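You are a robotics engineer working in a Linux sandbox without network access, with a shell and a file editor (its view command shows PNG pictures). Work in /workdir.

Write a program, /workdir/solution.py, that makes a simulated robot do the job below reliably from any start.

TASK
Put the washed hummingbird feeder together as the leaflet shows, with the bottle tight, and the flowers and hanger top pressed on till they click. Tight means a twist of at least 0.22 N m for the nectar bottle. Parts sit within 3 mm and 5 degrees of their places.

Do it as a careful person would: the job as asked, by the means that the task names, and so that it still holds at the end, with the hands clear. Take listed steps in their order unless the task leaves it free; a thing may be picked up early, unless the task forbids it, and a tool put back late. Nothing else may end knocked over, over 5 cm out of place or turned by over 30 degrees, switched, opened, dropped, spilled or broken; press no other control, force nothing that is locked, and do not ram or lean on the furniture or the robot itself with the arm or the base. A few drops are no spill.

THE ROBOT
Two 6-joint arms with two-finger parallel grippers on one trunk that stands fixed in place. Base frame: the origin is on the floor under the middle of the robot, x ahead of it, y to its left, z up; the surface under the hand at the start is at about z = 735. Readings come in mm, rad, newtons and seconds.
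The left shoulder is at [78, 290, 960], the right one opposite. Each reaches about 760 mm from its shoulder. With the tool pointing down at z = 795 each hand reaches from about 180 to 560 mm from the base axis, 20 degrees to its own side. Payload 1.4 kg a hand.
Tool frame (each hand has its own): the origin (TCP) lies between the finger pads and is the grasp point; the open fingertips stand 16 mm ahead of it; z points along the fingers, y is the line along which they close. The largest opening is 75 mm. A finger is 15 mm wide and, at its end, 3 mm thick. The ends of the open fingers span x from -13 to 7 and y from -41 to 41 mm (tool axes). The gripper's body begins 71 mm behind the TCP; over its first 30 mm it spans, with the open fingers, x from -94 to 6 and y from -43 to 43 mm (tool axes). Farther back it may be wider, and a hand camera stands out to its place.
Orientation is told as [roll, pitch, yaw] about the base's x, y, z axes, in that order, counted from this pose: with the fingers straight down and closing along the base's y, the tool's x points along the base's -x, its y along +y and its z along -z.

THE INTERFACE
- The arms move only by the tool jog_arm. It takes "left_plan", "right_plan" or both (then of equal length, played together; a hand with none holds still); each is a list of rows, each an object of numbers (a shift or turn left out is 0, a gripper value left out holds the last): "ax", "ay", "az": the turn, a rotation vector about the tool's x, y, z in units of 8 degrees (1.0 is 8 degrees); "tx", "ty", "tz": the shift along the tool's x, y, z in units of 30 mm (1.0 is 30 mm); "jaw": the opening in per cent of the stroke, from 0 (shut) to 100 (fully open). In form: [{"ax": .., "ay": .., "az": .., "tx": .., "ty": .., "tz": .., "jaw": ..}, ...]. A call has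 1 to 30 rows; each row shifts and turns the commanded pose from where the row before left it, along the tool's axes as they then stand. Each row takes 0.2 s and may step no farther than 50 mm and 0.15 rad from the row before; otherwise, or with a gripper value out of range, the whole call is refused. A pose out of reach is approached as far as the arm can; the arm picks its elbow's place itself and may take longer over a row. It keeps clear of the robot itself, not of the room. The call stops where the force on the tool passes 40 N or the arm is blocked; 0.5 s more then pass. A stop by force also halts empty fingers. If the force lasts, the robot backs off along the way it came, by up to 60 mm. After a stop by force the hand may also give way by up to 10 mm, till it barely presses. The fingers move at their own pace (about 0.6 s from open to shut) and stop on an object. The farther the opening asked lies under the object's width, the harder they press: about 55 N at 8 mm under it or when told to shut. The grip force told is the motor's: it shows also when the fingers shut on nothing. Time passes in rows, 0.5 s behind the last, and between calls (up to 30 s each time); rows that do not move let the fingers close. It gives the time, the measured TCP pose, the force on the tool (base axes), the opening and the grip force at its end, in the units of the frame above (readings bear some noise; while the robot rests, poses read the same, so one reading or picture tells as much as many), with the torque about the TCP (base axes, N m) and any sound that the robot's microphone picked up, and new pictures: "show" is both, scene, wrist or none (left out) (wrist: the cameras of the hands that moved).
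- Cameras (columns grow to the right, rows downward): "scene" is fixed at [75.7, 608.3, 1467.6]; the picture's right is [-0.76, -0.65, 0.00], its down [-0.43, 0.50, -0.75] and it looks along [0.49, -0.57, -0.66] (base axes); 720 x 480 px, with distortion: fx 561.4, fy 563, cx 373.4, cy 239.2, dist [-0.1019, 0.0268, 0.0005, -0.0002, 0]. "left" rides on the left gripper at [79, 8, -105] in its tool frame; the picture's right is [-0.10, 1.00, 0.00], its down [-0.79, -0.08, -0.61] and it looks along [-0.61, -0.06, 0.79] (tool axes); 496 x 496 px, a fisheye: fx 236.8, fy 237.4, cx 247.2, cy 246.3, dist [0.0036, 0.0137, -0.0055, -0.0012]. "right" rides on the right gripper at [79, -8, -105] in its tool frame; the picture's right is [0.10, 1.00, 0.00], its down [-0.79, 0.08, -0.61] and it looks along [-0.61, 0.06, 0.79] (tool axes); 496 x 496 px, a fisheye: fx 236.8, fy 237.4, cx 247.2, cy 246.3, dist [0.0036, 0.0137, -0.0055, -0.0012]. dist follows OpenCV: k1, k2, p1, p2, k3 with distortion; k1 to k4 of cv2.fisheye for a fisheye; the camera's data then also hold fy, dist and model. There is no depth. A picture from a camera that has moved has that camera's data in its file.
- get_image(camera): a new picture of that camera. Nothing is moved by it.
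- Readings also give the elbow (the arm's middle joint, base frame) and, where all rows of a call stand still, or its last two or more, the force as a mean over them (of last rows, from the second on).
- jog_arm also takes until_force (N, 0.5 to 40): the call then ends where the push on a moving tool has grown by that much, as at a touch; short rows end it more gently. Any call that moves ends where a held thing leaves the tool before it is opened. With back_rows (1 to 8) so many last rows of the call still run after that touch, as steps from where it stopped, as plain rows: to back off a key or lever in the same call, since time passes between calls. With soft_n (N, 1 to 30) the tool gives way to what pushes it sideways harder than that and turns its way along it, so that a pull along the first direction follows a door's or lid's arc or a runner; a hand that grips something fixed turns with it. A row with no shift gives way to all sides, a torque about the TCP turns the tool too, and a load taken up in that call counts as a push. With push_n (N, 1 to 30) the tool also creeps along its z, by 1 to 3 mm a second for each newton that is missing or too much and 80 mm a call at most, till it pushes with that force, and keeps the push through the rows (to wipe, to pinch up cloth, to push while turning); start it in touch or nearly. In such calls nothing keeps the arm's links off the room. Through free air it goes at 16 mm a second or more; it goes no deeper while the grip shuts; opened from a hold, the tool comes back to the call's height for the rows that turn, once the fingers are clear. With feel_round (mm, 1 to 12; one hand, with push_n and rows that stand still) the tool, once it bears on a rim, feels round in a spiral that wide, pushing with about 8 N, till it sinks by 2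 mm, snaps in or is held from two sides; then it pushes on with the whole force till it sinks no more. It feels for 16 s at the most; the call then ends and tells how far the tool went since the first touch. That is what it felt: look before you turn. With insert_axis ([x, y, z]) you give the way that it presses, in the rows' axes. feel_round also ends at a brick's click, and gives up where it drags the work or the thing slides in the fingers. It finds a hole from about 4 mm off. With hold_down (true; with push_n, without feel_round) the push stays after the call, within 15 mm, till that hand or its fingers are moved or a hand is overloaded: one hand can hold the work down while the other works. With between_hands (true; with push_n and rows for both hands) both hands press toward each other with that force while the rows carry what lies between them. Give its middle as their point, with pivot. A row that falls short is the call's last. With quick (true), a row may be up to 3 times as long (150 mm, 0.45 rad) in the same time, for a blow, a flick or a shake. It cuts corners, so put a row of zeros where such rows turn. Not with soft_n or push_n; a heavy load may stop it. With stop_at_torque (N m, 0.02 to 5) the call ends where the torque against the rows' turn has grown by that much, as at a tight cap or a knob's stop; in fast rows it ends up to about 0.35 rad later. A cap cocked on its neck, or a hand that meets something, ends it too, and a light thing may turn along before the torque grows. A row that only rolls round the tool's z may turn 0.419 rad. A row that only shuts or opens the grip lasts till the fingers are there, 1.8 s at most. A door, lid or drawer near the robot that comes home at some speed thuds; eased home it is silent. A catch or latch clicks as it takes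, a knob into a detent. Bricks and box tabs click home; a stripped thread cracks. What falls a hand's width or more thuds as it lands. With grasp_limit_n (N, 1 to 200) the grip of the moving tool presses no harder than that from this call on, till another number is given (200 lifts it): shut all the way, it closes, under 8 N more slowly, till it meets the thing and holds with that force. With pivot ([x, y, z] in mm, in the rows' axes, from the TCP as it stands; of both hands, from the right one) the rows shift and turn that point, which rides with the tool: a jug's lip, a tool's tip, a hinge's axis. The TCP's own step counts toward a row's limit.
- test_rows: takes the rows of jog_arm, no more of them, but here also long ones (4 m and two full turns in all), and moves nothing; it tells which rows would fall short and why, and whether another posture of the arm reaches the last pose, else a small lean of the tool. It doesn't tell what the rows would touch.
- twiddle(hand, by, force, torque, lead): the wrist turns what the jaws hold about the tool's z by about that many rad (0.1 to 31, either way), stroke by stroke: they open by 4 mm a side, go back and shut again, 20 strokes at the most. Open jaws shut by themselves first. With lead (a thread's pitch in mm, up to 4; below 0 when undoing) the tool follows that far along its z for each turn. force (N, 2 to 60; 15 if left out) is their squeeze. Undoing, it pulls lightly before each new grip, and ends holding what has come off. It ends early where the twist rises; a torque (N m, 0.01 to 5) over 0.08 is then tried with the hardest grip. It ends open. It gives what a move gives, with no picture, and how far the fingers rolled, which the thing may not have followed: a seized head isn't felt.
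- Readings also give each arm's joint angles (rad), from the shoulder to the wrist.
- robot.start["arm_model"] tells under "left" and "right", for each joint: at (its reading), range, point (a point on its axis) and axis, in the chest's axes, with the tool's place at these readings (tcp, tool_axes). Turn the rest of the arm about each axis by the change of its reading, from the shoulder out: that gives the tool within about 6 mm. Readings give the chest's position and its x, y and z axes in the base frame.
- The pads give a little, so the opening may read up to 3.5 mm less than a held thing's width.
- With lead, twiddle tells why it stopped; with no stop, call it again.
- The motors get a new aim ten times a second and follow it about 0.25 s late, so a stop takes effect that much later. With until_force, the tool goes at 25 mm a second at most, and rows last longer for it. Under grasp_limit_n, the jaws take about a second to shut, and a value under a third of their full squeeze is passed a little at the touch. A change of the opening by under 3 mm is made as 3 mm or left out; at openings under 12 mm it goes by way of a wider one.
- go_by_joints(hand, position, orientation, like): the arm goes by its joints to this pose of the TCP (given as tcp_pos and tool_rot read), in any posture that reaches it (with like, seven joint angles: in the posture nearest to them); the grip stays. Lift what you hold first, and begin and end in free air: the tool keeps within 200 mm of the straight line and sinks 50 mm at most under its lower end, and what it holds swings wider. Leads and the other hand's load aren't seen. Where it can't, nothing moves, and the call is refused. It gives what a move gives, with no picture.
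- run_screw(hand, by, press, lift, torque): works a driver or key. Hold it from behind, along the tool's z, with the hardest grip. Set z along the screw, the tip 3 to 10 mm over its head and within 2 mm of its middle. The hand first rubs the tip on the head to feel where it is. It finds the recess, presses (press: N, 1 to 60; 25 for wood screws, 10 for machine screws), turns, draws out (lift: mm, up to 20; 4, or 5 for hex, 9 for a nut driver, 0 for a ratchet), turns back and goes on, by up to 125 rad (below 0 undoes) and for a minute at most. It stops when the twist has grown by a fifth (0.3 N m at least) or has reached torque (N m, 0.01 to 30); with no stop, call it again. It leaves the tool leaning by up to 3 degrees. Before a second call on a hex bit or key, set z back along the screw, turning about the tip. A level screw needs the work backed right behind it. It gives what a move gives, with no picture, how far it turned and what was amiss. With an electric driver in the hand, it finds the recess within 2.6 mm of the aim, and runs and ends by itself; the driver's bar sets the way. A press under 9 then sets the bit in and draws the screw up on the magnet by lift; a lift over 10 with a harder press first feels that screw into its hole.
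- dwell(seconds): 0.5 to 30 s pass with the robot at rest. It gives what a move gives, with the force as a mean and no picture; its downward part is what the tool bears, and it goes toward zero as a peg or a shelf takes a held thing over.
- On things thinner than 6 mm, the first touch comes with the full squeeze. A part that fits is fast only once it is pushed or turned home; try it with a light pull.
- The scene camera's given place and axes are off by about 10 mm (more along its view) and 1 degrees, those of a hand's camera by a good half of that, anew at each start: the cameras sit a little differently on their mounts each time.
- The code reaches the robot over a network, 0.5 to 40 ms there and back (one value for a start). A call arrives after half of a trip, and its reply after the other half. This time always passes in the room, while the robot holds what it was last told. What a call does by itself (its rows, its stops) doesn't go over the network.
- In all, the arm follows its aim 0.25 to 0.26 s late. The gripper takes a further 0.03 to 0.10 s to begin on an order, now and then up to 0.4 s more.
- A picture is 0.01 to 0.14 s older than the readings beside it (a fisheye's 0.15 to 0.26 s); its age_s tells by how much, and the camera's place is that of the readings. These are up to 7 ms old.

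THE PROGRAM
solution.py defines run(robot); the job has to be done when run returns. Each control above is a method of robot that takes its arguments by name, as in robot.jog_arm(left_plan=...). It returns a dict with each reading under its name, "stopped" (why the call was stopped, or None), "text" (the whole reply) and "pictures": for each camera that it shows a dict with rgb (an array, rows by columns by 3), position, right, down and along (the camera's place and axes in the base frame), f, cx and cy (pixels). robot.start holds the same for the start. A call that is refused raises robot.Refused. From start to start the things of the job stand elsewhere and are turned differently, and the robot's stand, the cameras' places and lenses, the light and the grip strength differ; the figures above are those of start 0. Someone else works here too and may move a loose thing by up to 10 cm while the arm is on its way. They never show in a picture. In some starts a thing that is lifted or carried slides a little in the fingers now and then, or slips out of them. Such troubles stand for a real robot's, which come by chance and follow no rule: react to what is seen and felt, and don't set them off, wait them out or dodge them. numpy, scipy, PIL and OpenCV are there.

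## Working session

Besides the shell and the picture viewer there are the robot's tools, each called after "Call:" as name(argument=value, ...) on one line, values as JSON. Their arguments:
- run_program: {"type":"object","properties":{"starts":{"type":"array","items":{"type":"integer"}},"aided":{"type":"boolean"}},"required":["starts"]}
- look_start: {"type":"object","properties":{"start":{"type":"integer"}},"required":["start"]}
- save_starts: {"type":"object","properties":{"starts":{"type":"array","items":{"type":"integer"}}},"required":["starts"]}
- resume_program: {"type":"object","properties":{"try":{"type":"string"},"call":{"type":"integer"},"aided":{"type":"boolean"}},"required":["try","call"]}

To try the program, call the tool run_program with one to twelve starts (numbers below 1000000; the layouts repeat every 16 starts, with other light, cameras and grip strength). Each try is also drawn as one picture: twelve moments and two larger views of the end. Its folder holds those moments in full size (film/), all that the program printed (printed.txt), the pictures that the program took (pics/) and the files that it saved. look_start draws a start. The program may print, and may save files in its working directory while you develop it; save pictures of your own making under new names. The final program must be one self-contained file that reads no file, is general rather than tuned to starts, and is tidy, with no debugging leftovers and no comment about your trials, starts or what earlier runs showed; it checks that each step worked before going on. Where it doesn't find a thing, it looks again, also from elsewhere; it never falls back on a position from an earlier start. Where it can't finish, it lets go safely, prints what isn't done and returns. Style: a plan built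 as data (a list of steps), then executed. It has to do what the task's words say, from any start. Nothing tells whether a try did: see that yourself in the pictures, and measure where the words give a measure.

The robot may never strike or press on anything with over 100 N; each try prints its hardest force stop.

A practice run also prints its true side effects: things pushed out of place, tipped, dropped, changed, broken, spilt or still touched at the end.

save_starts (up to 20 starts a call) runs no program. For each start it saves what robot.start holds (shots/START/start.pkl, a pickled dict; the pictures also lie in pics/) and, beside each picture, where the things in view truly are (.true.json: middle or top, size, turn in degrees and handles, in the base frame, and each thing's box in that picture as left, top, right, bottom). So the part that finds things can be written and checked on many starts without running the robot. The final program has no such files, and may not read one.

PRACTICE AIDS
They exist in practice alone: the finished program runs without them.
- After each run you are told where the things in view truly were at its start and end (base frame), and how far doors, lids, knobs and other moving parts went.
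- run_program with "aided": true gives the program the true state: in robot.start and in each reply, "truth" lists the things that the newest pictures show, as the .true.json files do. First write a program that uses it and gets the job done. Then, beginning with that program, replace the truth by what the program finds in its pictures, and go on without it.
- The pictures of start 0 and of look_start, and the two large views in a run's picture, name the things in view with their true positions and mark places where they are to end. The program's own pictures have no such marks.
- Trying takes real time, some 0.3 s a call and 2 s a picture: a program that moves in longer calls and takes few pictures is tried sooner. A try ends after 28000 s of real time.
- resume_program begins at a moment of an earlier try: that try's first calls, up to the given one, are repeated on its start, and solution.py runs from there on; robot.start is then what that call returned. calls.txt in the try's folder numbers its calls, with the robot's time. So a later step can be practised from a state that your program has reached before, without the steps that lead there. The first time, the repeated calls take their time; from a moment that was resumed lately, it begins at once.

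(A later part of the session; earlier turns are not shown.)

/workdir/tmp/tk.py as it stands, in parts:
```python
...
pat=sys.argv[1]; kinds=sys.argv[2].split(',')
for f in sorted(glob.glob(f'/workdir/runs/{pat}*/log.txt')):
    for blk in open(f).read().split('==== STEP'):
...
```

```bash
cd /workdir; cat dev/src/j_*.py; cat dev/devlog.py
```

```text
from i_look import *  # dev
# ---------------------------------------------------------------------------
# Taking, setting down and fitting
# ---------------------------------------------------------------------------

SIDESTEP = np.array([0.012, 0, 0, 0, 0.025, 0.04])  # more than the friction holds back the joints that a hop does not move


def opening(width):
    return min(width + SLACK, WIDEST)


def usable(world, arm, pose, width, ignore):
    """Whether the arm reaches the pose and the hand has room there."""
    return arm.leeway(arm.joints(pose)) > 0 and world.room(pose[None], hand_skin(round(width)), ignore)[0] > -0.5


def take(world, leg, part):
    """Picks the part up as planned, led by what the hand's camera shows on the way."""
    arm, planned = leg.arm, part.pose
    grip = inv(planned) @ leg.pick

    def pick():
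        return aligned(part.kind, part.pose, planned) @ grip

    arm.jaws(opening(leg.width))
    go(world, arm, backed(leg.pick))
    see(world, arm, part)
    log("  found", gap(leg.pick, pick()))  # dev
    if norm(gap(leg.pick, pick()) * [1, 1, 1, 50, 50, 50]) > 15 or not usable(world, arm, pick(), opening(leg.width), [part]):
        raise Mishap(f"the {part.kind} lies otherwise than it seemed to")
    log("  raw", gap(part.pose, part.seen)[:3])  # dev
    if part is not world.dish:
        part.pose = shift(np.clip(gap(part.seen, part.pose)[:3] / 2, -1.5, 1.5)) @ part.seen
    arm.glide(backed(pick(), 14), 7)
    arm.settle(backed(pick(), 14), 1.5, 3)
    arm.glide(pick(), 4)
    for _ in range(3):
        arm.settle(pick(), 1.0, 4)
        see_closely(world, arm, part)
        log("  at", gap(arm.pose, pick()))  # dev
        if norm(gap(arm.pose, pick())[:3]) < 2:
            break
    arm.in_hand = inv(arm.pose) @ part.pose
    arm.jaws(0)
    log("  width", arm.width, leg.width)  # dev
    if not -5 < arm.width - leg.width < 3:
        raise Mishap(f"the fingers missed the {part.kind}")
    arm.held = part
    lift(arm, 25)
    if part is not world.dish:
        view = arm.look()
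        see_held(world, arm, view)
        sketch(view, [(part.shape, part.pose)], "held")  # dev


def lift(arm, height):
    """Raises the hand straight up, as far as it reaches."""
    path = arm.joints(line(arm.pose, shift(Z * height) @ arm.pose, 6))
    arm.follow(path[np.cumprod(arm.leeway(path) > -0.03) > 0])


def let_go(world, arm):
    """Opens the fingers and backs off."""
    arm.held = None
    arm.jaws(opening(arm.width))
    path = arm.joints(line(arm.pose, backed(arm.pose, 35), 7))
    arm.follow(path[np.cumprod(arm.leeway(path) > -0.03) > 0])


def set_down(world, arm, pose):
    """Sets the held part down at the pose."""
    part, carried = arm.held, world.carried(arm.held)
    go(world, arm, shift(Z * 20) @ pose @ inv(arm.in_hand))
    view = arm.look()
    if part is world.dish:
        world.put(part, arm.pose @ arm.in_hand)
        see_feeder(world, view, part)
        arm.in_hand = inv(arm.pose) @ part.pose
    else:
        see_held(world, arm, view)
    take_stock(world, view, held=part)
    pose = aligned(part.kind, pose, part.pose)
    if world.room(pose[None], part_skin(part.kind), carried)[0] < -1.5 or not usable(world, arm, pose @ inv(arm.in_hand), arm.width, carried):
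        raise Mishap(f"there is no room to set the {part.kind} down")
    arm.settle(shift(Z * 12) @ pose @ inv(arm.in_hand), 1.5, 3)
    arm.glide(shift(Z * -3) @ pose @ inv(arm.in_hand), 3)
    world.put(part, pose)
    let_go(world, arm)
    see(world, arm, part)


def bear_down(arm, point, force):
    """Presses the point of the tool down, up to the force or a click."""
    clicks, step = arm.clicks, np.clip(force / 3, 2, 3)
    for _ in range(14):
        arm.command([arm.aim + arm.lead(-step * Z, point) * k / 2 for k in (1, 2)])
        log("    press", arm.force, arm.pose[:3, 3])  # dev
        if arm.clicks > clicks or arm.force[2] > force:
            break


def touch_down(arm, goal):
    """Lowers the tool over the goal until it meets something, at most down to the goal."""
    for _ in range(10):
        miss = gap(arm.pose, goal)
        arm.glide(nudge(arm.pose, np.maximum(miss, np.r_[[-np.inf] * 2, -2.5, [-np.inf] * 3]) * 0.8))
        log("    touch", gap(goal, arm.pose), arm.force)  # dev
        if arm.force[2] > 3.2 or gap(goal, arm.pose)[2] < 1:
            break


def drag(world, arm, part, pose, way):
    """Draws a part along the way, with a corner of the shut fingertips hooked into its crown."""
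    pose, planned = shift(-crown(part)) @ pose, crown(part)
    arm.jaws(0)
    go(world, arm, shift(planned + 25 * Z) @ pose)
    see(world, arm, part)
    log("  found", crown(part) - planned, gap(part.pose, part.seen)[:3])  # dev
    if norm(crown(part) - planned) > 15:
        raise Mishap(f"the {part.kind} lies otherwise than it seemed to")
    if part is not world.dish:
        part.pose = part.seen
    arm.glide(shift(crown(part) + 10 * Z) @ pose, 5)
    arm.settle(shift(crown(part) + 7 * Z) @ pose, 1.5, 3)
    see_closely(world, arm, part)
    touch_down(arm, shift(crown(part) + world.shake * world.rng.normal(size=3) * (1, 1, 0) - 9 * Z) @ pose)
    start = arm.pose
    log("  bearing", gap(shift(crown(part)) @ pose, start))  # dev
    sketch(arm.look(), [(part.shape, part.pose)], "bearing")  # dev
    for piece in np.array_split(way, len(way) // 3 + 1):
        arm.follow(arm.joints(shift(piece + Z * gap(start, arm.pose)[2]) @ start))
        log("  dragged", gap(start, arm.pose), arm.force)  # dev
        if slipped := gap(start, arm.pose)[2] < -6:
            break
    sketch(arm.look(), [(part.shape, shift(gap(start, arm.pose)[:3]) @ part.pose)], "dragged")  # dev
    arm.command(sweep(arm.aim, arm.q, 10))
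    world.put(part, shift(gap(start, arm.pose)[:3] * (1, 1, 0) * (not slipped)) @ part.pose)
    lift(arm, 30)
    see(world, arm, part)
    if norm(crown(part) - planned) < 8:
        raise Mishap(f"the {part.kind} did not come along")


def stand_off(world, arm, seat, view=None):
    """Looks at the held part and its seat together; gives the seat, turned as the part is."""
    part, view = arm.held, view or arm.look()
    part.pose = arm.pose @ arm.in_hand
    see_feeder(world, view, world.base(part.kind))
    see_held(world, arm, view)
    sketch(view, [(part.shape, part.pose), (world.base(part.kind).shape, world.base(part.kind).pose, (0, 255, 255))], "fit")  # dev
    return aligned(part.kind, world.seat(*seat), part.pose), view


def hop(arm, move, height):
    """Shifts the command by a move while lifted. Each joint comes in from the same side, and so rests as it did before."""
    start = arm.tool(arm.aim)
    goal = move @ start
    top = max(start[2, 3], goal[2, 3]) + height
    over = [shift(Z * (top - T[2, 3])) @ T for T in (start, goal)]
    up, down = arm.joints(line(start, over[0], 8)), arm.joints(line(over[1], goal, 3))
    above = arm.joints(over[1])
    arm.command(np.vstack([up, sweep(up[-1], above + SIDESTEP), above + SIDESTEP, above, above, down]))


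def is_caught(world, arm, seat):
    """Whether the bottle's nut has taken the thread: a light pull then does not lift it off the post."""
    rest, start = arm.aim, arm.tool(arm.aim)
    arm.command(arm.joints(line(start, shift(Z * 26) @ start, 5)))
    goal, _ = stand_off(world, arm, seat)
    log("  pulled", gap(goal, arm.held.pose), arm.force)  # dev
    caught = gap(goal, arm.held.pose)[2] < JOINTS["bottle"].ledge + 3
    arm.command(sweep(arm.aim, rest, 4))
    return caught


def press(arm, point, force):
    """Bears down and eases off again; tells whether there was a click."""
    rest, clicks = arm.aim, arm.clicks
    with suppress(Mishap):
        bear_down(arm, point, force)
        arm.command(sweep(arm.aim, rest))
    return arm.clicks > clicks


def lower(world, arm, seat, goal):
    """Slides the held part down its peg."""
    part = arm.held
    for _ in range(4):
        miss = gap(part.pose, goal)
        miss[2] -= 3
        miss[3:] *= norm(miss[3:]) > rad(0.7 if part.kind == "cover" else 2)
        arm.glide(nudge(part.pose, miss) @ inv(arm.in_hand), 3)
        goal, _ = stand_off(world, arm, seat)
        log("  lower", gap(goal, part.pose), arm.force)  # dev
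        if gap(goal, part.pose)[2] < 2.5:
            break
    press(arm, part.middle, 2.5)


def goes_home(world, arm, seat, goal):
    """After a try at the peg: takes the held part home if it has gone on, and tells whether it has."""
    part, joint = arm.held, JOINTS[seat[0]]
    off = gap(goal, part.pose)
    if norm(off[:2]) > 4:
        return False
    if part.kind == "bottle":
        return is_caught(world, arm, seat)
    if off[2] > joint.ledge - 3:
        return False
    if joint.clicks:
        return press(arm, part.middle, 24)
    lower(world, arm, seat, goal)
    return True


def next_spot(missed):
    """Where, from its seeming place, the peg most likely is, after tries at these spots have missed it."""
    spots = np.mgrid[-14:15, -14:15].reshape(2, -1).T * 0.25
    odds = (1 + (spots ** 2).sum(1) / 4) ** -3
    for spot in missed:
        odds *= 1 - 0.85 * np.exp(-((spots - spot) ** 2).sum(1) / 0.8)
    return spots[(np.exp(-((spots[:, None] - spots) ** 2).sum(2)) @ odds).argmax()]


def line_up(world, arm, seat, hover):
    """Brings the held part to rest so high over its seat."""
    part = arm.held
    for round_ in range(5):
        goal, _ = stand_off(world, arm, seat)
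        log("  enter", round_, 0, gap(goal, part.pose), arm.force)  # dev
        if round_ == 0 and not usable(world, arm, goal @ inv(arm.in_hand), arm.width, [part]):
            raise Mishap(f"the {part.kind} cannot be fitted with this grip")
        miss = gap(part.pose, shift(Z * hover) @ goal)
        miss[3:] *= norm(miss[3:]) > rad(0.7 if part.kind == "cover" else 2.5) or round_ == 0
        if round_ == 4 or (round_ > 0 and norm(miss * [1, 1, 0.4, 25, 25, 25]) < 1.2):
            return miss
        hop(arm, nudge(part.pose, miss) @ inv(part.pose), 12)


def fit_on(world, arm, seat, pose):
    """Puts the held part on its seat, trying spot after spot till it sinks over the peg; pose is where it was planned to sit."""
    part, ledge = arm.held, JOINTS[seat[0]].ledge
    hover, depth = ledge + 4 + 6 * (part.kind == "cover"), ledge - 10
    go(world, arm, shift(Z * (ledge + 18)) @ pose @ inv(arm.in_hand))
    miss = line_up(world, arm, seat, hover) + np.r_[0, 0, depth - hover, 0, 0, 0]
    missed, aim = [], np.zeros(2)
    for _ in range(20):
        hop(arm, nudge(part.pose, miss) @ inv(part.pose), 12 + (hover - depth) * bool(missed))
        goal, view = stand_off(world, arm, seat)
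        log("  enter", 10 + len(missed), 1, gap(goal, part.pose), arm.force)  # dev
        landed = arm.aim
        if goes_home(world, arm, seat, goal):
            break
        if arm.aim is not landed:
            goal, view = stand_off(world, arm, seat)
        # It rests on the peg, and so its distance from the camera is known.
        along, excess = sight_line(view, part)[:, 2], gap(goal, part.pose)[2] - ledge
        if abs(excess) < 7 and (abs(excess) > 1.2 or not missed):
            part.pose = shift(-excess * along / along[2]) @ part.pose
            arm.in_hand = inv(arm.pose) @ part.pose
        miss = gap(part.pose, goal)
        missed.append(-miss[:2])
        chance = (missed[-1] - aim) * 0.35 * (norm(missed[-1] - aim) < 1.8 and len(missed) > 1)  # of the miss, this much will not repeat
        aim = next_spot(missed)
        miss[:3] = *(miss[:2] + aim + chance), 0
        miss[3:] *= norm(miss[3:]) > rad(0.7 if part.kind == "cover" else 2.5)
    else:
        raise Mishap(f"the {part.kind} does not go on")
    part.pose = shift(Z * THREAD * (part.kind == "bottle")) @ aligned(part.kind, world.seat(*seat), part.pose)
    world.mounted[seat] = part
    let_go(world, arm)
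    check_seat(world, arm, seat)


def check_seat(world, arm, seat):
    part, view = world.mounted[seat], arm.look()
    see_feeder(world, view, world.base(part.kind))
    follow_part(world, view, part, arm.pose)
    sketch(view, [(p.shape, p.pose) for p in world.feeder], "check")  # dev
    miss = gap(aligned(part.kind, world.seat(*seat), part.pose), part.pose)
    log("  seated", seat, miss)  # dev
    if part.kind in ("perch", "cover") and (norm(miss[:3]) > 2.2 or norm(miss[3:]) > rad(4)):
        del world.mounted[seat]
        raise Mishap(f"the {part.kind} does not sit right")


# ---------------------------------------------------------------------------
# Screwing the bottle down
# ---------------------------------------------------------------------------

STROKE = 105  # degrees
TIGHT = 0.29  # N m as read: the twist asked for, the wrist's friction and a margin


def plan_stroke(world):
    """The arm and its grip, from the bottle's foot, for the easiest stroke."""
    foot = shift(world.mounted["bottle", 0].pose[:3, 3])
    options, poses, found = grips("bottle"), foot @ frame(about(2, rad(np.arange(0, -360, -15)))), []
    lean = np.degrees(np.arccos(-options.poses[:, 2, 2]))
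    for arm in world.arms:
        cost = effort(world, arm, "bottle", poses, [world.mounted["bottle", 0]])
        cost = np.mean([np.roll(cost, -k, 0) for k in range(STROKE // 15 + 1)], axis=0) + options.costs + 0.04 * lean
        n, g = np.unravel_index(cost.argmin(), cost.shape)
        found.append((cost[n, g], arm, inv(foot) @ poses[n] @ options.poses[g]))
    cost, arm, grip = min(found, key=lambda option: option[0])
    log("stroke", arm.name, cost, grip[:3, 3], angle(grip[:3, 2], -Z))  # dev
    if cost == np.inf:
        raise Mishap("the bottle cannot be turned where it stands")
    return arm, grip


def twist(arm, foot, grip, step, force):
    """Grips the bottle, bears down on it and turns it through a stroke; tells whether it came up tight on the way."""
    arm.settle(foot @ grip, 1.2, 4)
    arm.jaws(0)
    if not 48 < arm.width < 60:
        raise Mishap("the fingers missed the bottle")
    idle, felt = arm.aim - arm.q, [0, 0]
    for _ in range(int(np.ceil(force / 4))):
        arm.command([arm.aim + arm.lead(-Z * force / np.ceil(force / 4), foot[:3, 3])])
    calm, pressed = arm.twist(foot[:3, 3]), arm.pose
    for turned in np.arange(step, STROKE + 1, step):
        goal = foot @ turn(-Z * rad(turned)) @ inv(foot) @ pressed
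        goal[2, 3] = arm.pose[2, 3] - PITCH * step / 360
        arm.glide(goal)
        felt.append(arm.twist(foot[:3, 3]) - calm / 2)
        log("    twist", turned, gap(goal, arm.pose), arm.force, arm.moment * 1000, felt[-1])  # dev
        tight = min(felt[-3:]) > TIGHT or felt[-1] > 2 * TIGHT
        if tight:
            break
    for _ in range(2):
        arm.command(sweep(arm.aim, arm.q + idle))
    arm.jaws(WIDEST)
    return tight


def tighten(world):
    """Runs the bottle down stroke by stroke. Once the dish turns along, it bears down so that the mat holds the dish."""
    bottle = world.mounted["bottle", 0]
    arm, grip = plan_stroke(world)
    arm.jaws(WIDEST)
    go(world, arm, backed(shift(bottle.pose[:3, 3]) @ grip, 45))
    see_feeder(world, arm.look(), world.dish)
    arm.glide(shift(bottle.pose[:3, 3]) @ grip, 6)
    down = False
    for _ in range(16):
        foot, before = shift(bottle.pose[:3, 3]), world.dish.pose
        tight = twist(arm, foot, grip, *((5, 26) if down else (STROKE / 5, 3)))
        turned = heading(arm.pose @ inv(grip))
        arm.follow(arm.joints(foot @ frame(about(2, np.linspace(turned, 0, 2 + int(abs(turned) / 0.12)))) @ grip))
        view = arm.look()
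        see_feeder(world, view, world.dish, spun=True)
        screen(view, world, bottle)
        fit = best_fit([view], bottle.shape, bottle.pose, spread((0.3, 0.3, 1.5), 0.3), 3)
        rise = gap(world.seat("bottle", 0), fit.pose)[2]
        bottle.pose = shift(Z * rise) @ world.seat("bottle", 0)
        sketch(view, [(p.shape, p.pose) for p in world.feeder], "screw")  # dev
        log("  stroked", tight, rise, fit.score, gap(before, world.dish.pose))  # dev
        world.tight = tight and down and rise < 2.5
        down = down or tight or abs(heading(inv(before) @ world.dish.pose)) > rad(6) or rise < 0.5
        if world.tight or norm(gap(world.site, world.dish.pose)[:2]) > 40:
            break
    let_go(world, arm)
"""Logging for development only."""
import numpy as np, pickle, os, time
np.set_printoptions(linewidth=250,suppress=True,precision=1)
S=dict(calls=0,pics=0,t=0,verbose=False,truth={},file=None,sk=0,quiet=False)
def fmt(a):
    if isinstance(a,(float,np.floating)): return f'{a:.2f}'
    if isinstance(a,np.ndarray):
        if a.shape==(6,) : return str(np.r_[a[:3],np.degrees(a[3:])].round(1)) if abs(a[3:]).max()<3.2 and S.get('gap',True) else str(a.round(2))
        return str(a.round(1))
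    return str(a)
def log(*a):
    line=f"[{S['calls']}] "+' '.join(map(fmt,a))
    if S['file'] is None:
        if not S['quiet']: print(line)
    else: S['file'].write(line+'\n'); S['file'].flush()
def extra(r): return {k:v for k,v in r.items() if not k.startswith(('left_','right_','chest','left joints','right joints')) and k not in('text','t','stopped','pictures','truth','arm_model','stops so far')}
def trace(arm,rows,options,r):
    h=arm.name
    if S['verbose'] or r['stopped'] or extra(r):
        log(f"    t={r['t']} {h} n={len(rows)} {options} p={arm.pose[:3,3].round(1)} F={r[h+'_ft_force']} M={r[h+'_moment']} w={r[h+'_width']} stop={r['stopped']} {extra(r)}")
def keep(name,thing):
    if S['file'] is not None: pickle.dump(thing,open(name+'.pkl','wb'))
def sketch(view,items,label=''):
    if S['file'] is None: return
    import dbg, cv2
    im=dbg.draw(view,items,size=(500,500),label=f"{S['calls']} "+label,pad=40); cv2.imwrite(f"v{S['calls']:04d}_{S['sk']%10}.jpg",im); S['sk']+=1
class Spy:
    """Counts calls and notes the truth."""
    def __init__(self,robot,first=0):
        self.__dict__.update(robot=robot,start=robot.start,Refused=robot.Refused); S['file']=open('log.txt','w'); S['calls']=first
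    def __getattr__(self,name):
        f=getattr(self.robot,name)
        def call(**k):
            r=f(**k); S['calls']+=1; S['t']=r.get('t')
            if r.get('pictures') and 'truth' in r: S['truth']=r['truth']
            return r
        return call
def keep_view(arm,picture,view):
    if S['file'] is not None: pickle.dump(dict(picture=picture,pose=view.pose,white=arm.white,hand=arm.pose,width=arm.width,arm=arm.name,truth=S['truth']),open(f"p{S['calls']:04d}.pkl",'wb'))
def checkpoint(world,name):
    """Saves the world so that a run can be resumed at this call."""
    log('==== STEP',name,'t',S['t'],'cpu',round(time.process_time()),'wall',round(time.time()-S.setdefault('t0',time.time())))
    if S['file'] is None: return
    robots=[a.robot for a in world.arms]
    for a in world.arms: a.robot=None
    pickle.dump(world,open(f"w{S['calls']:04d}.pkl",'wb'))
    for a,r in zip(world.arms,robots): a.robot=r
    if S.get("stop") and S["stop"](world,name): raise Stop
def restore(robot,run,call):
    world=pickle.load(open(f'/workdir/runs/{run}/w{call:04d}.pkl','rb')); spy=Spy(robot,call)
    for a in world.arms: a.robot=spy; a.read(robot.start)
    return world
class Stop(Exception): pass
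def upgrade(world):
    """old checkpoints"""
    world.surveyed=True
    for a in world.arms: a.adrift=True
    return world
```

```bash
cd /workdir; grep -H "MISHAP" runs/043_start*/log.txt | sed 's/runs\///; s/\/log.txt//' | awk '{$2="";print}' | sed 's/:\[[0-9]*\]//' | sort | uniq -c | sort -k2,2 -k1,1nr | head -90; grep -H -B10 "do not agree" runs/043_start*/log.txt | cut -c1-220 | head -70
```

```text
      4 043_start2  the right hand's sightings of the dish do not agree
      1 043_start2  the bottle lies otherwise than it seemed to
      1 043_start2  the hanger lies otherwise than it seemed to
      1 043_start2  the right arm stopped (stopped in row 1 (right hand): the force on the tool passed its limit at 44 N (the readings are from after the stop); the commanded pose is now the measured one)
      1 043_start2  the right arm stopped (stopped in row 4 (right hand): the held thing left the tool; the commanded pose is now the measured one)
      5 043_start35  the feeder is not where it should be
      3 043_start36  the bottle lies otherwise than it seemed to
      3 043_start36  the left hand's sightings of the dish do not agree
      1 043_start36  a place is out of reach
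      1 043_start36  the fingers missed the flower
      1 043_start36  the fingers missed the hanger
      1 043_start36  the flower did not come along
      1 043_start36  the left arm stopped (stopped in row 4 (left hand): the held thing left the tool; the commanded pose is now the measured one)
      1 043_start36  the right arm stopped (stopped in row 12 (right hand): the held thing left the tool; the commanded pose is now the measured one)
      1 043_start37  the bottle lies otherwise than it seemed to
      1 043_start37  the fingers missed the flower
      1 043_start37  the left arm stopped (stopped in row 1 (left hand): the force on the tool passed its limit at 40 N (the readings are from after the stop); the commanded pose is now the measured one)
      1 043_start37  the perch lies otherwise than it seemed to
      1 043_start38  the bottle is not where it should be
      1 043_start38  the bottle lies otherwise than it seemed to
      1 043_start38  the fingers missed the flower
      1 043_start38  the flower lies otherwise than it seemed to
      1 043_start38  the perch lies otherwise than it seemed to
      4 043_start39  there is no place for the flower
      1 043_start39  the flower is not where it should be
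      1 043_start40  the flower lies otherwise than it seemed to
      1 043_start40  the left arm stopped (stopped in row 3 (left hand): the held thing left the tool; the commanded pose is now the measured one)
      1 043_start40  the perch lies otherwise than it seemed to
      3 043_start41  the flower is hidden
      2 043_start41  the flower lies otherwise than it seemed to
      1 043_start41  the fingers missed the flower
      1 043_start41  the flower is gone from its place
      1 043_start41  the right arm stopped (stopped in row 1 (right hand): the force on the tool passed its limit at 40 N (the readings are from after the stop); the commanded pose is now the measured one)
      4 043_start42  there is no place for the hanger
      1 043_start42  the flower lies otherwise than it seemed to
      1 043_start42  the hanger is not where it should be
      1 043_start45  the fingers missed the flower
      1 043_start45  the flower lies otherwise than it seemed to
      4 043_start46  there is no place for the flower
      1 043_start46  the feeder is not where it should be
      7 043_start47  the flower is gone from its place
      5 043_start47  no flower is to be seen
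      2 043_start47  the flower lies otherwise than it seemed to
      2 043_start47  the right arm stopped (stopped in row 3 (right hand): the held thing left the tool; the commanded pose is now the measured one)
      1 043_start47  the dish lies otherwise than it seemed to
      1 043_start47  the flower did not come along
runs/043_start2/log.txt-[132] ==== STEP tune the arms to the work t 315.40 cpu 124 wall 709
runs/043_start2/log.txt-[136]   sighting 0.70 744 [ 0.   2.6  0.7  0.1 -0.2  0.2] 287
runs/043_start2/log.txt-[138]   sighting 0.61 707 [-1.  -1.1 -1.   0.1 -0.1  0. ] 333
runs/043_start2/log.txt-[140]   sighting 0.65 730 [ 0.7  1.8 -1.3 -0.1 -0.2  0. ] 294
runs/043_start2/log.txt-[142]   sighting 0.70 748 [ 0.6 -0.9  0.9 -0.3 -0.1  0. ] 298
runs/043_start2/log.txt-[145]   sighting 0.64 695 [-0.3  1.5  0.8  0.3  0.5  0. ] 293
runs/043_start2/log.txt-[147]   sighting 0.59 734 [ 0.5 -0.1 -0.6  0.2 -0.  -0.1] 325
runs/043_start2/log.txt-[149]   sighting 0.74 650 [3.2 2.8 2.8 0.  0.3 0.1] 258
runs/043_start2/log.txt-[151]   sighting 0.75 616 [ 9.1  2.3  2.9  0.5 -0.1 -0.1] 259
runs/043_start2/log.txt-[151] flaws right 8 7.31 [1.9 0.9 0.8 0.6 0.4 0.2] [-0.5 -0.1 -0.8 -4.  -1.1 -2.2] [-22.2 -16.8   2.7] [0.6 2.8 0.  0.  0.  0.2]
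runs/043_start2/log.txt:[151] MISHAP the right hand's sightings of the dish do not agree
runs/043_start2/log.txt-[151] ==== STEP tune the arms to the work t 374.20 cpu 134 wall 760
runs/043_start2/log.txt-[154]   sighting 0.66 693 [ 0.7  5.1  1.7  0.3 -0.2  0.4] 256
runs/043_start2/log.txt-[156]   sighting 0.62 743 [-1.1 -1.5 -0.6  0.3  0.   0. ] 321
runs/043_start2/log.txt-[158]   sighting 0.61 720 [ 0.2  0.  -0.4 -0.   0.  -0.2] 337
runs/043_start2/log.txt-[161]   sighting 0.63 790 [ 0.1 -1.5 -1.2 -0.  -0.4 -0.3] 354
runs/043_start2/log.txt-[163]   sighting 0.74 721 [-0.9  0.4 -1.2  0.   0.   0. ] 217
runs/043_start2/log.txt-[165]   sighting 0.76 593 [-1.6  0.3  0.8  0.4  0.   0.1] 242
runs/043_start2/log.txt-[167]   sighting 0.75 660 [-8.4 -3.1 -8.3 -0.9  2.1  0.2] 247
runs/043_start2/log.txt-[169]   sighting 0.73 654 [2.5 1.5 1.8 0.3 0.3 0.1] 202
runs/043_start2/log.txt-[169] flaws right 8 8.28 [1.8 0.8 2.1 0.9 1.7 0.3] [-0.5 -0.5  0.3 -4.7 -1.1 -2.1] [-19.8 -15.8   4.4] [-1.1  2.   0.   0.   0.   0.3]
runs/043_start2/log.txt:[169] MISHAP the right hand's sightings of the dish do not agree
runs/043_start2/log.txt-[169] ==== STEP tune the arms to the work t 424.40 cpu 144 wall 808
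runs/043_start2/log.txt-[172]   sighting 0.72 726 [ 1.2  0.9  1.   0.1 -0.1  0.1] 257
runs/043_start2/log.txt-[174]   sighting 0.79 693 [-0.7  2.9  2.2 -0.4  0.3  0.1] 294
runs/043_start2/log.txt-[176]   sighting 0.77 638 [0.  0.2 0.6 0.4 0.4 0. ] 234
runs/043_start2/log.txt-[179]   sighting 0.74 621 [ 8.3  2.7  2.7 -0.1  0.3 -0. ] 270
runs/043_start2/log.txt-[181]   sighting 0.61 721 [ 0.9 -1.8 -3.1  0.  -0.4  0.1] 327
runs/043_start2/log.txt-[183]   sighting 0.66 751 [-1.8  1.7  0.6  0.2 -0.1  0.2] 307
runs/043_start2/log.txt-[185]   sighting 0.68 732 [-0.8  2.3  0.6  0.4  0.1 -0. ] 293
runs/043_start2/log.txt-[188]   sighting 0.60 736 [ 2.1 -0.8 -1.2 -0.1 -0.6 -0. ] 333
runs/043_start2/log.txt-[188] flaws right 8 7.48 [1.9 0.8 0.9 0.5 0.6 0.2] [-0.5 -0.2 -0.5 -4.3 -1.1 -2.2] [-21.6 -16.3   2.3] [0.7 2.5 0.  0.  0.  0.2]
runs/043_start2/log.txt:[188] MISHAP the right hand's sightings of the dish do not agree
runs/043_start2/log.txt-[188] ==== STEP tune the arms to the work t 487.10 cpu 154 wall 858
runs/043_start2/log.txt-[191]   sighting 0.70 748 [-1.1  3.6  1.1  0.1  0.1  0.4] 235
runs/043_start2/log.txt-[193]   sighting 0.75 624 [ 1.3 -0.2  2.4 -0.1  0.1 -0.1] 296
runs/043_start2/log.txt-[195]   sighting 0.73 758 [12.4  1.2  2.1  0.3 -0.  -0.1] 237
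runs/043_start2/log.txt-[197]   sighting 0.71 752 [-0.4  1.9  1.9  0.3 -0.2  0.2] 338
runs/043_start2/log.txt-[199]   sighting 0.65 748 [ 1.6  0.2 -0.9  0.1 -0.  -0.2] 319
runs/043_start2/log.txt-[201]   sighting 0.77 752 [-0.6  1.   1.5  0.6 -0.2 -0.2] 329
runs/043_start2/log.txt-[204]   sighting 0.69 721 [ 2.3 -3.7  0.1 -0.2 -0.1 -0.5] 264
runs/043_start2/log.txt-[206]   sighting 0.70 768 [ 2.1 -3.2 -2.9 -0.2 -0.5 -0.3] 342
runs/043_start2/log.txt-[206] flaws right 8 10.31 [2.6 0.9 0.9 0.6 0.4 0.4] [-0.3  0.  -0.5 -4.2 -1.  -2.1] [-21.4 -17.3   3. ] [0.3 2.6 0.  0.  0.  0.2]
runs/043_start2/log.txt:[206] MISHAP the right hand's sightings of the dish do not agree
--
runs/043_start36/log.txt-[164] ==== STEP tune the arms to the work t 399.40 cpu 122 wall 741
runs/043_start36/log.txt-[169]   sighting 0.62 723 [ 0.4  0.4  2.  -0.4  0.1  0.2] 282
runs/043_start36/log.txt-[171]   sighting 0.66 730 [ 0.1 -0.3  1.8 -0.2  0.1 -0.1] 282
runs/043_start36/log.txt-[173]   sighting 0.55 738 [-0.9 -1.9  1.8 -0.2  0.2  0.1] 320
runs/043_start36/log.txt-[175]   sighting 0.15 659 [13.4 -2.2 19.7  0.6  1.1  0. ] 223
runs/043_start36/log.txt-[177]   sighting 0.54 765 [52.3  4.  -0.3  0.2 -0.2 -0.4] 348
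runs/043_start36/log.txt-[179]   sighting 0.13 711 [-10.   -8.4  -7.4  -5.    0.7  -0.1] 259
runs/043_start36/log.txt-[181]   sighting 0.08 644 [-2.7 -3.5  4.3  0.3  1.9  0. ] 209
runs/043_start36/log.txt-[184]   sighting 0.14 652 [27.6  1.2  0.8  3.9  2.2  1. ] 232
runs/043_start36/log.txt-[184] flaws left 4 40.07 [11.1  0.8  0.7  0.5  0.7  0.3] [ 2.9 -1.1  1.2  2.3  0.8  3. ] [ 13.  -30.6  -0.9] [0.  0.5 0.  0.  0.  0.1]
runs/043_start36/log.txt:[184] MISHAP the left hand's sightings of the dish do not agree
runs/043_start36/log.txt-[184] ==== STEP tune the arms to the work t 444.60 cpu 127 wall 772
runs/043_start36/log.txt-[187]   sighting 0.21 716 [27.2 13.2 14.4  2.  -1.5  1.2] 290
runs/043_start36/log.txt-[189]   sighting 0.18 786 [17.   2.1  2.7  2.   3.1 -0.1] 301
runs/043_start36/log.txt-[191]   sighting 0.18 766 [23.5 12.2 15.7  0.6  0.2  2. ] 331
runs/043_start36/log.txt-[193]   sighting 0.11 725 [ 0.3  0.9  3.6 -0.5 -1.  -0.4] 325
runs/043_start36/log.txt-[196]   sighting 0.53 719 [52.8  2.4  1.2 -0.3  0.1 -0.2] 352
runs/043_start36/log.txt-[198]   sighting 0.57 710 [-0.2  2.3  2.1  0.  -0.1  0. ] 287
runs/043_start36/log.txt-[200]   sighting 0.73 705 [-2.  -1.   1.  -0.5 -0.2 -0.3] 247
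runs/043_start36/log.txt-[202]   sighting 0.68 759 [ 3.5 -2.3  2.7 -0.4  0.4 -0.1] 247
runs/043_start36/log.txt-[202] flaws left 4 2.17 [0.9 0.6 0.9 0.6 0.7 0.3] [ 2.7 -0.6  0.2  2.6  0.6  2.8] [ 11.5 -28.1  -1.1] [52.4  2.2  0.   0.   0.  -0.4]
runs/043_start36/log.txt:[202] MISHAP the left hand's sightings of the dish do not agree
runs/043_start36/log.txt-[202] ==== STEP tune the arms to the work t 492.10 cpu 133 wall 810
runs/043_start36/log.txt-[205]   sighting 0.10 740 [-10.8   4.2   5.2  -0.3   2.1   0.1] 235
runs/043_start36/log.txt-[207]   sighting 0.13 748 [1.8 1.  6.8 0.5 1.4 1.4] 308
```

```bash
cd /workdir; cat dev/sub.py dev/lg.sh dev/pv.py dev/mont.py; cat tmp/dry.py; cat tmp/b6.py | head -60
```

```text
def sub(path,a,b,n=1):
    path='/workdir/dev/src/'+path.removesuffix('.py')+'.py'
    s=open(path).read(); assert s.count(a)>=1,(path,a); open(path,'w').write(s.replace(a,b) if n==0 else s.replace(a,b,n))
def between(path,a,b,new):
    """replace from the start of a up to (not including) b"""
    path='/workdir/dev/src/'+path.removesuffix('.py')+'.py'
    s=open(path).read(); i=s.index(a); j=len(s) if b is None else s.index(b,i+1); open(path,'w').write(s[:i]+new+s[j:])
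#!/bin/bash
# lg.sh RUN FROM TO [pattern to drop]
awk -F'[][]' -v a=$2 -v b=$3 '$2>=a && $2<=b' /workdir/runs/$1/log.txt | grep -v "${4:-guess\|  fine}" | sed 's/  */ /g; s/\[ /[/g' | cut -c1-${5:-150}
"""pv.py RUN call call ... : montage of the program's pictures"""
import sys,pickle,glob,cv2,numpy as np
sys.path.insert(0,'/workdir/dev'); import dbg
a=sys.argv[2:]; files=sorted(glob.glob(f'/workdir/runs/{sys.argv[1]}/p[0-9]*.pkl')); n=[int(f[-8:-4]) for f in files]
pick=[]
for x in a:
    lo,hi=(x.split('-')+[x])[:2]; pick+=[f for f,k in zip(files,n) if int(lo)<=k<=int(hi)]
ims=[]
for f in pick:
    im=np.ascontiguousarray(pickle.load(open(f,'rb'))['picture']['rgb'][:400,:,::-1]); cv2.putText(im,f[-8:-4],(5,20),0,.6,(0,255,255),2); ims.append(im)
dbg.grid(ims,min(3,len(ims)))
import sys, cv2, numpy as np
def mont(files,out,cols=2,scale=1.5,crop=None):
    ims=[]
    for f in files:
        im=cv2.imread(f)
        if crop: im=im[crop[1]:crop[3],crop[0]:crop[2]]
        im=cv2.resize(im,None,fx=scale,fy=scale,interpolation=cv2.INTER_CUBIC)
        cv2.putText(im,f.split('/')[-1][:-4],(3,14),0,0.5,(0,255,255),1)
        ims.append(im)
    h=max(i.shape[0] for i in ims); w=max(i.shape[1] for i in ims)
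    ims=[np.pad(i,((0,h-i.shape[0]),(0,w-i.shape[1]),(0,0))) for i in ims]
    while len(ims)%cols: ims.append(np.zeros_like(ims[0]))
    cv2.imwrite(out,np.vstack([np.hstack(ims[i:i+cols]) for i in range(0,len(ims),cols)]))
if __name__=='__main__':
    import argparse
    a=argparse.ArgumentParser(); a.add_argument('files',nargs='+'); a.add_argument('-o',default='/workdir/tmp/v.png'); a.add_argument('-c',type=int,default=2); a.add_argument('-s',type=float,default=1.5); a.add_argument('--crop',type=int,nargs=4)
    a=a.parse_args(); mont(a.files,a.o,a.c,a.s,a.crop)
import sys; sys.path.insert(0,'/workdir/tmp')
from truthworld import *
import k_job
devlog.S['quiet']=True
out=[]
def take_(w,leg,part): leg.arm.held=part; out.append(f"{part.kind[0]}{part.tilt:.0f}{leg.arm.name[0].upper()}{leg.cost:.1f}{'*' if leg.goal is not None else ''}")
def fit_(w,arm,seat,pose): arm.held.pose=pose; w.mounted[seat]=arm.held; arm.held=None
def set_(w,arm,pose):
    p=arm.held; arm.held=None; w.put(p,pose)
    if p.kind!='dish':
        tilt=p.tilt; rest=min(DROPS[p.kind],key=lambda d:abs(abs(d[1])-tilt))[2]
        if abs(abs(rest)-tilt)>1:
            m=p.middle; R=rot(unit(np.cross(Z,pose[:3,2]))*rad(abs(rest)-tilt))@pose[:3,:3]
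            T=frame(R,m-R@p.shape.middle); T[2,3]+=w.ground(m)-apply(T,p.shape.corners)[:,2].min(); p.pose=T
k_job.take,k_job.fit_on,k_job.set_down=take_,fit_,set_
for s in map(int,sys.argv[1:]):
    w,arms=make(s); w.surveyed=True; w.site=choose_site(w); out.clear(); t0=time.time()
    for a in arms: a.rounds=[0,0]
    for p in w.loose():
        if p.kind in('hanger','perch','cover') and 0<p.tilt<80:  # tilt direction unknown: away from the mat
            m=p.middle; l=apply(inv(w.mat),m)[:2]; k=np.argmax(abs(l)-MAT_HALF); d=np.eye(3)[k]*np.sign(l[k])
            R=rot(np.cross(Z,d)*rad(p.tilt))@about(2,heading(p.pose)); p.pose=frame(R,m-R@p.shape.middle); p.pose=bedded(w,p,m+Z*100)
    for n in range(70):
        step=next((st for st in PLAN if not st.done(w)),None)
        if not step: break
        if 'screw' in step.name:
            arm,g=plan_stroke(w); w.tight=True; continue
        try: step.act(w)
        except Mishap as m:
            out.append(f'!{m}')
            kind=str(m).split()[1]
            if kind not in JOINTS: break
            for p in w.loose(kind): out.append(str(p.middle.round())); seat=(kind,w.free_seats(kind)[0]); p.pose=w.seat(*seat); w.mounted[seat]=p
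    print(s,round(w.site[1,3]),len(out),'legs',round(time.time()-t0),'s:',' '.join(out),flush=True)
import sys; sys.path.insert(0,'/workdir/tmp')
from bench import *
import g_find
real=g_find.identify; S=devlog.S; ims=[]
for a in sys.argv[1:]:
    run,cc=a.split(':')
    for c,w,v,T in load('/workdir/runs/'+run):
        if c!=int(cc): continue
        p=[t for t in T if t.kind=='bottle'][0]
        w.parts=[w.dish]+[o for o in T if o is not p and o.true_tilt in(0,180,90)]; w.forget=lambda part:None
        for o in T: o.merit=9
        calls=[]
        def wrapped(view,world,kind,mark,pixel,gain,*a):
            if LOOKS[kind].colour!=RED: return None
            S['found']=None; q=real(view,world,kind,mark,pixel,gain,*a); calls.append((kind,mark,pixel,gain,S['found'],q)); return q
        g_find.identify=wrapped; take_stock(w,v)
        uv=v.project(p.middle); h=SHAPES['bottle'].radius*237/norm(p.middle-v.pose[:3,3])*1.4; box=np.clip(np.r_[uv-h,uv+h],0,495).astype(int)
        screen(v,w,p); f=best_fit([v],p.shape,p.pose,spread(3,2),4); t=overlap(v,calls[0][3],'bottle',f.pose[None],p.middle)
        print(a,'true fit',round(f.score,2),f.count,t,'nut px',v.project(apply(p.pose,7.5*Z)),'pin px',v.project(apply(p.pose,128*Z)))
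        for kind,mark,pixel,gain,F,q in calls:
            print('   ',kind,mark,pixel,q and round(q.merit,2),F and [(round(angle(f[0].pose[:3,2],Z)),int(100*f[0].score),round(f[1]),round(f[2]),round(norm(gap(f[0].pose,p.pose)[:3]))) for f in F[:5]])
        ims.append(dbg.draw(v,[(p.shape,f.pose)],box=box,size=(330,330),label=a))
        g=calls[0][3][box[1]:box[3],box[0]:box[2]]; ims.append(cv2.resize(np.uint8(127+127*g)[...,None].repeat(3,2),(330,330)))
dbg.grid(ims,4)
```

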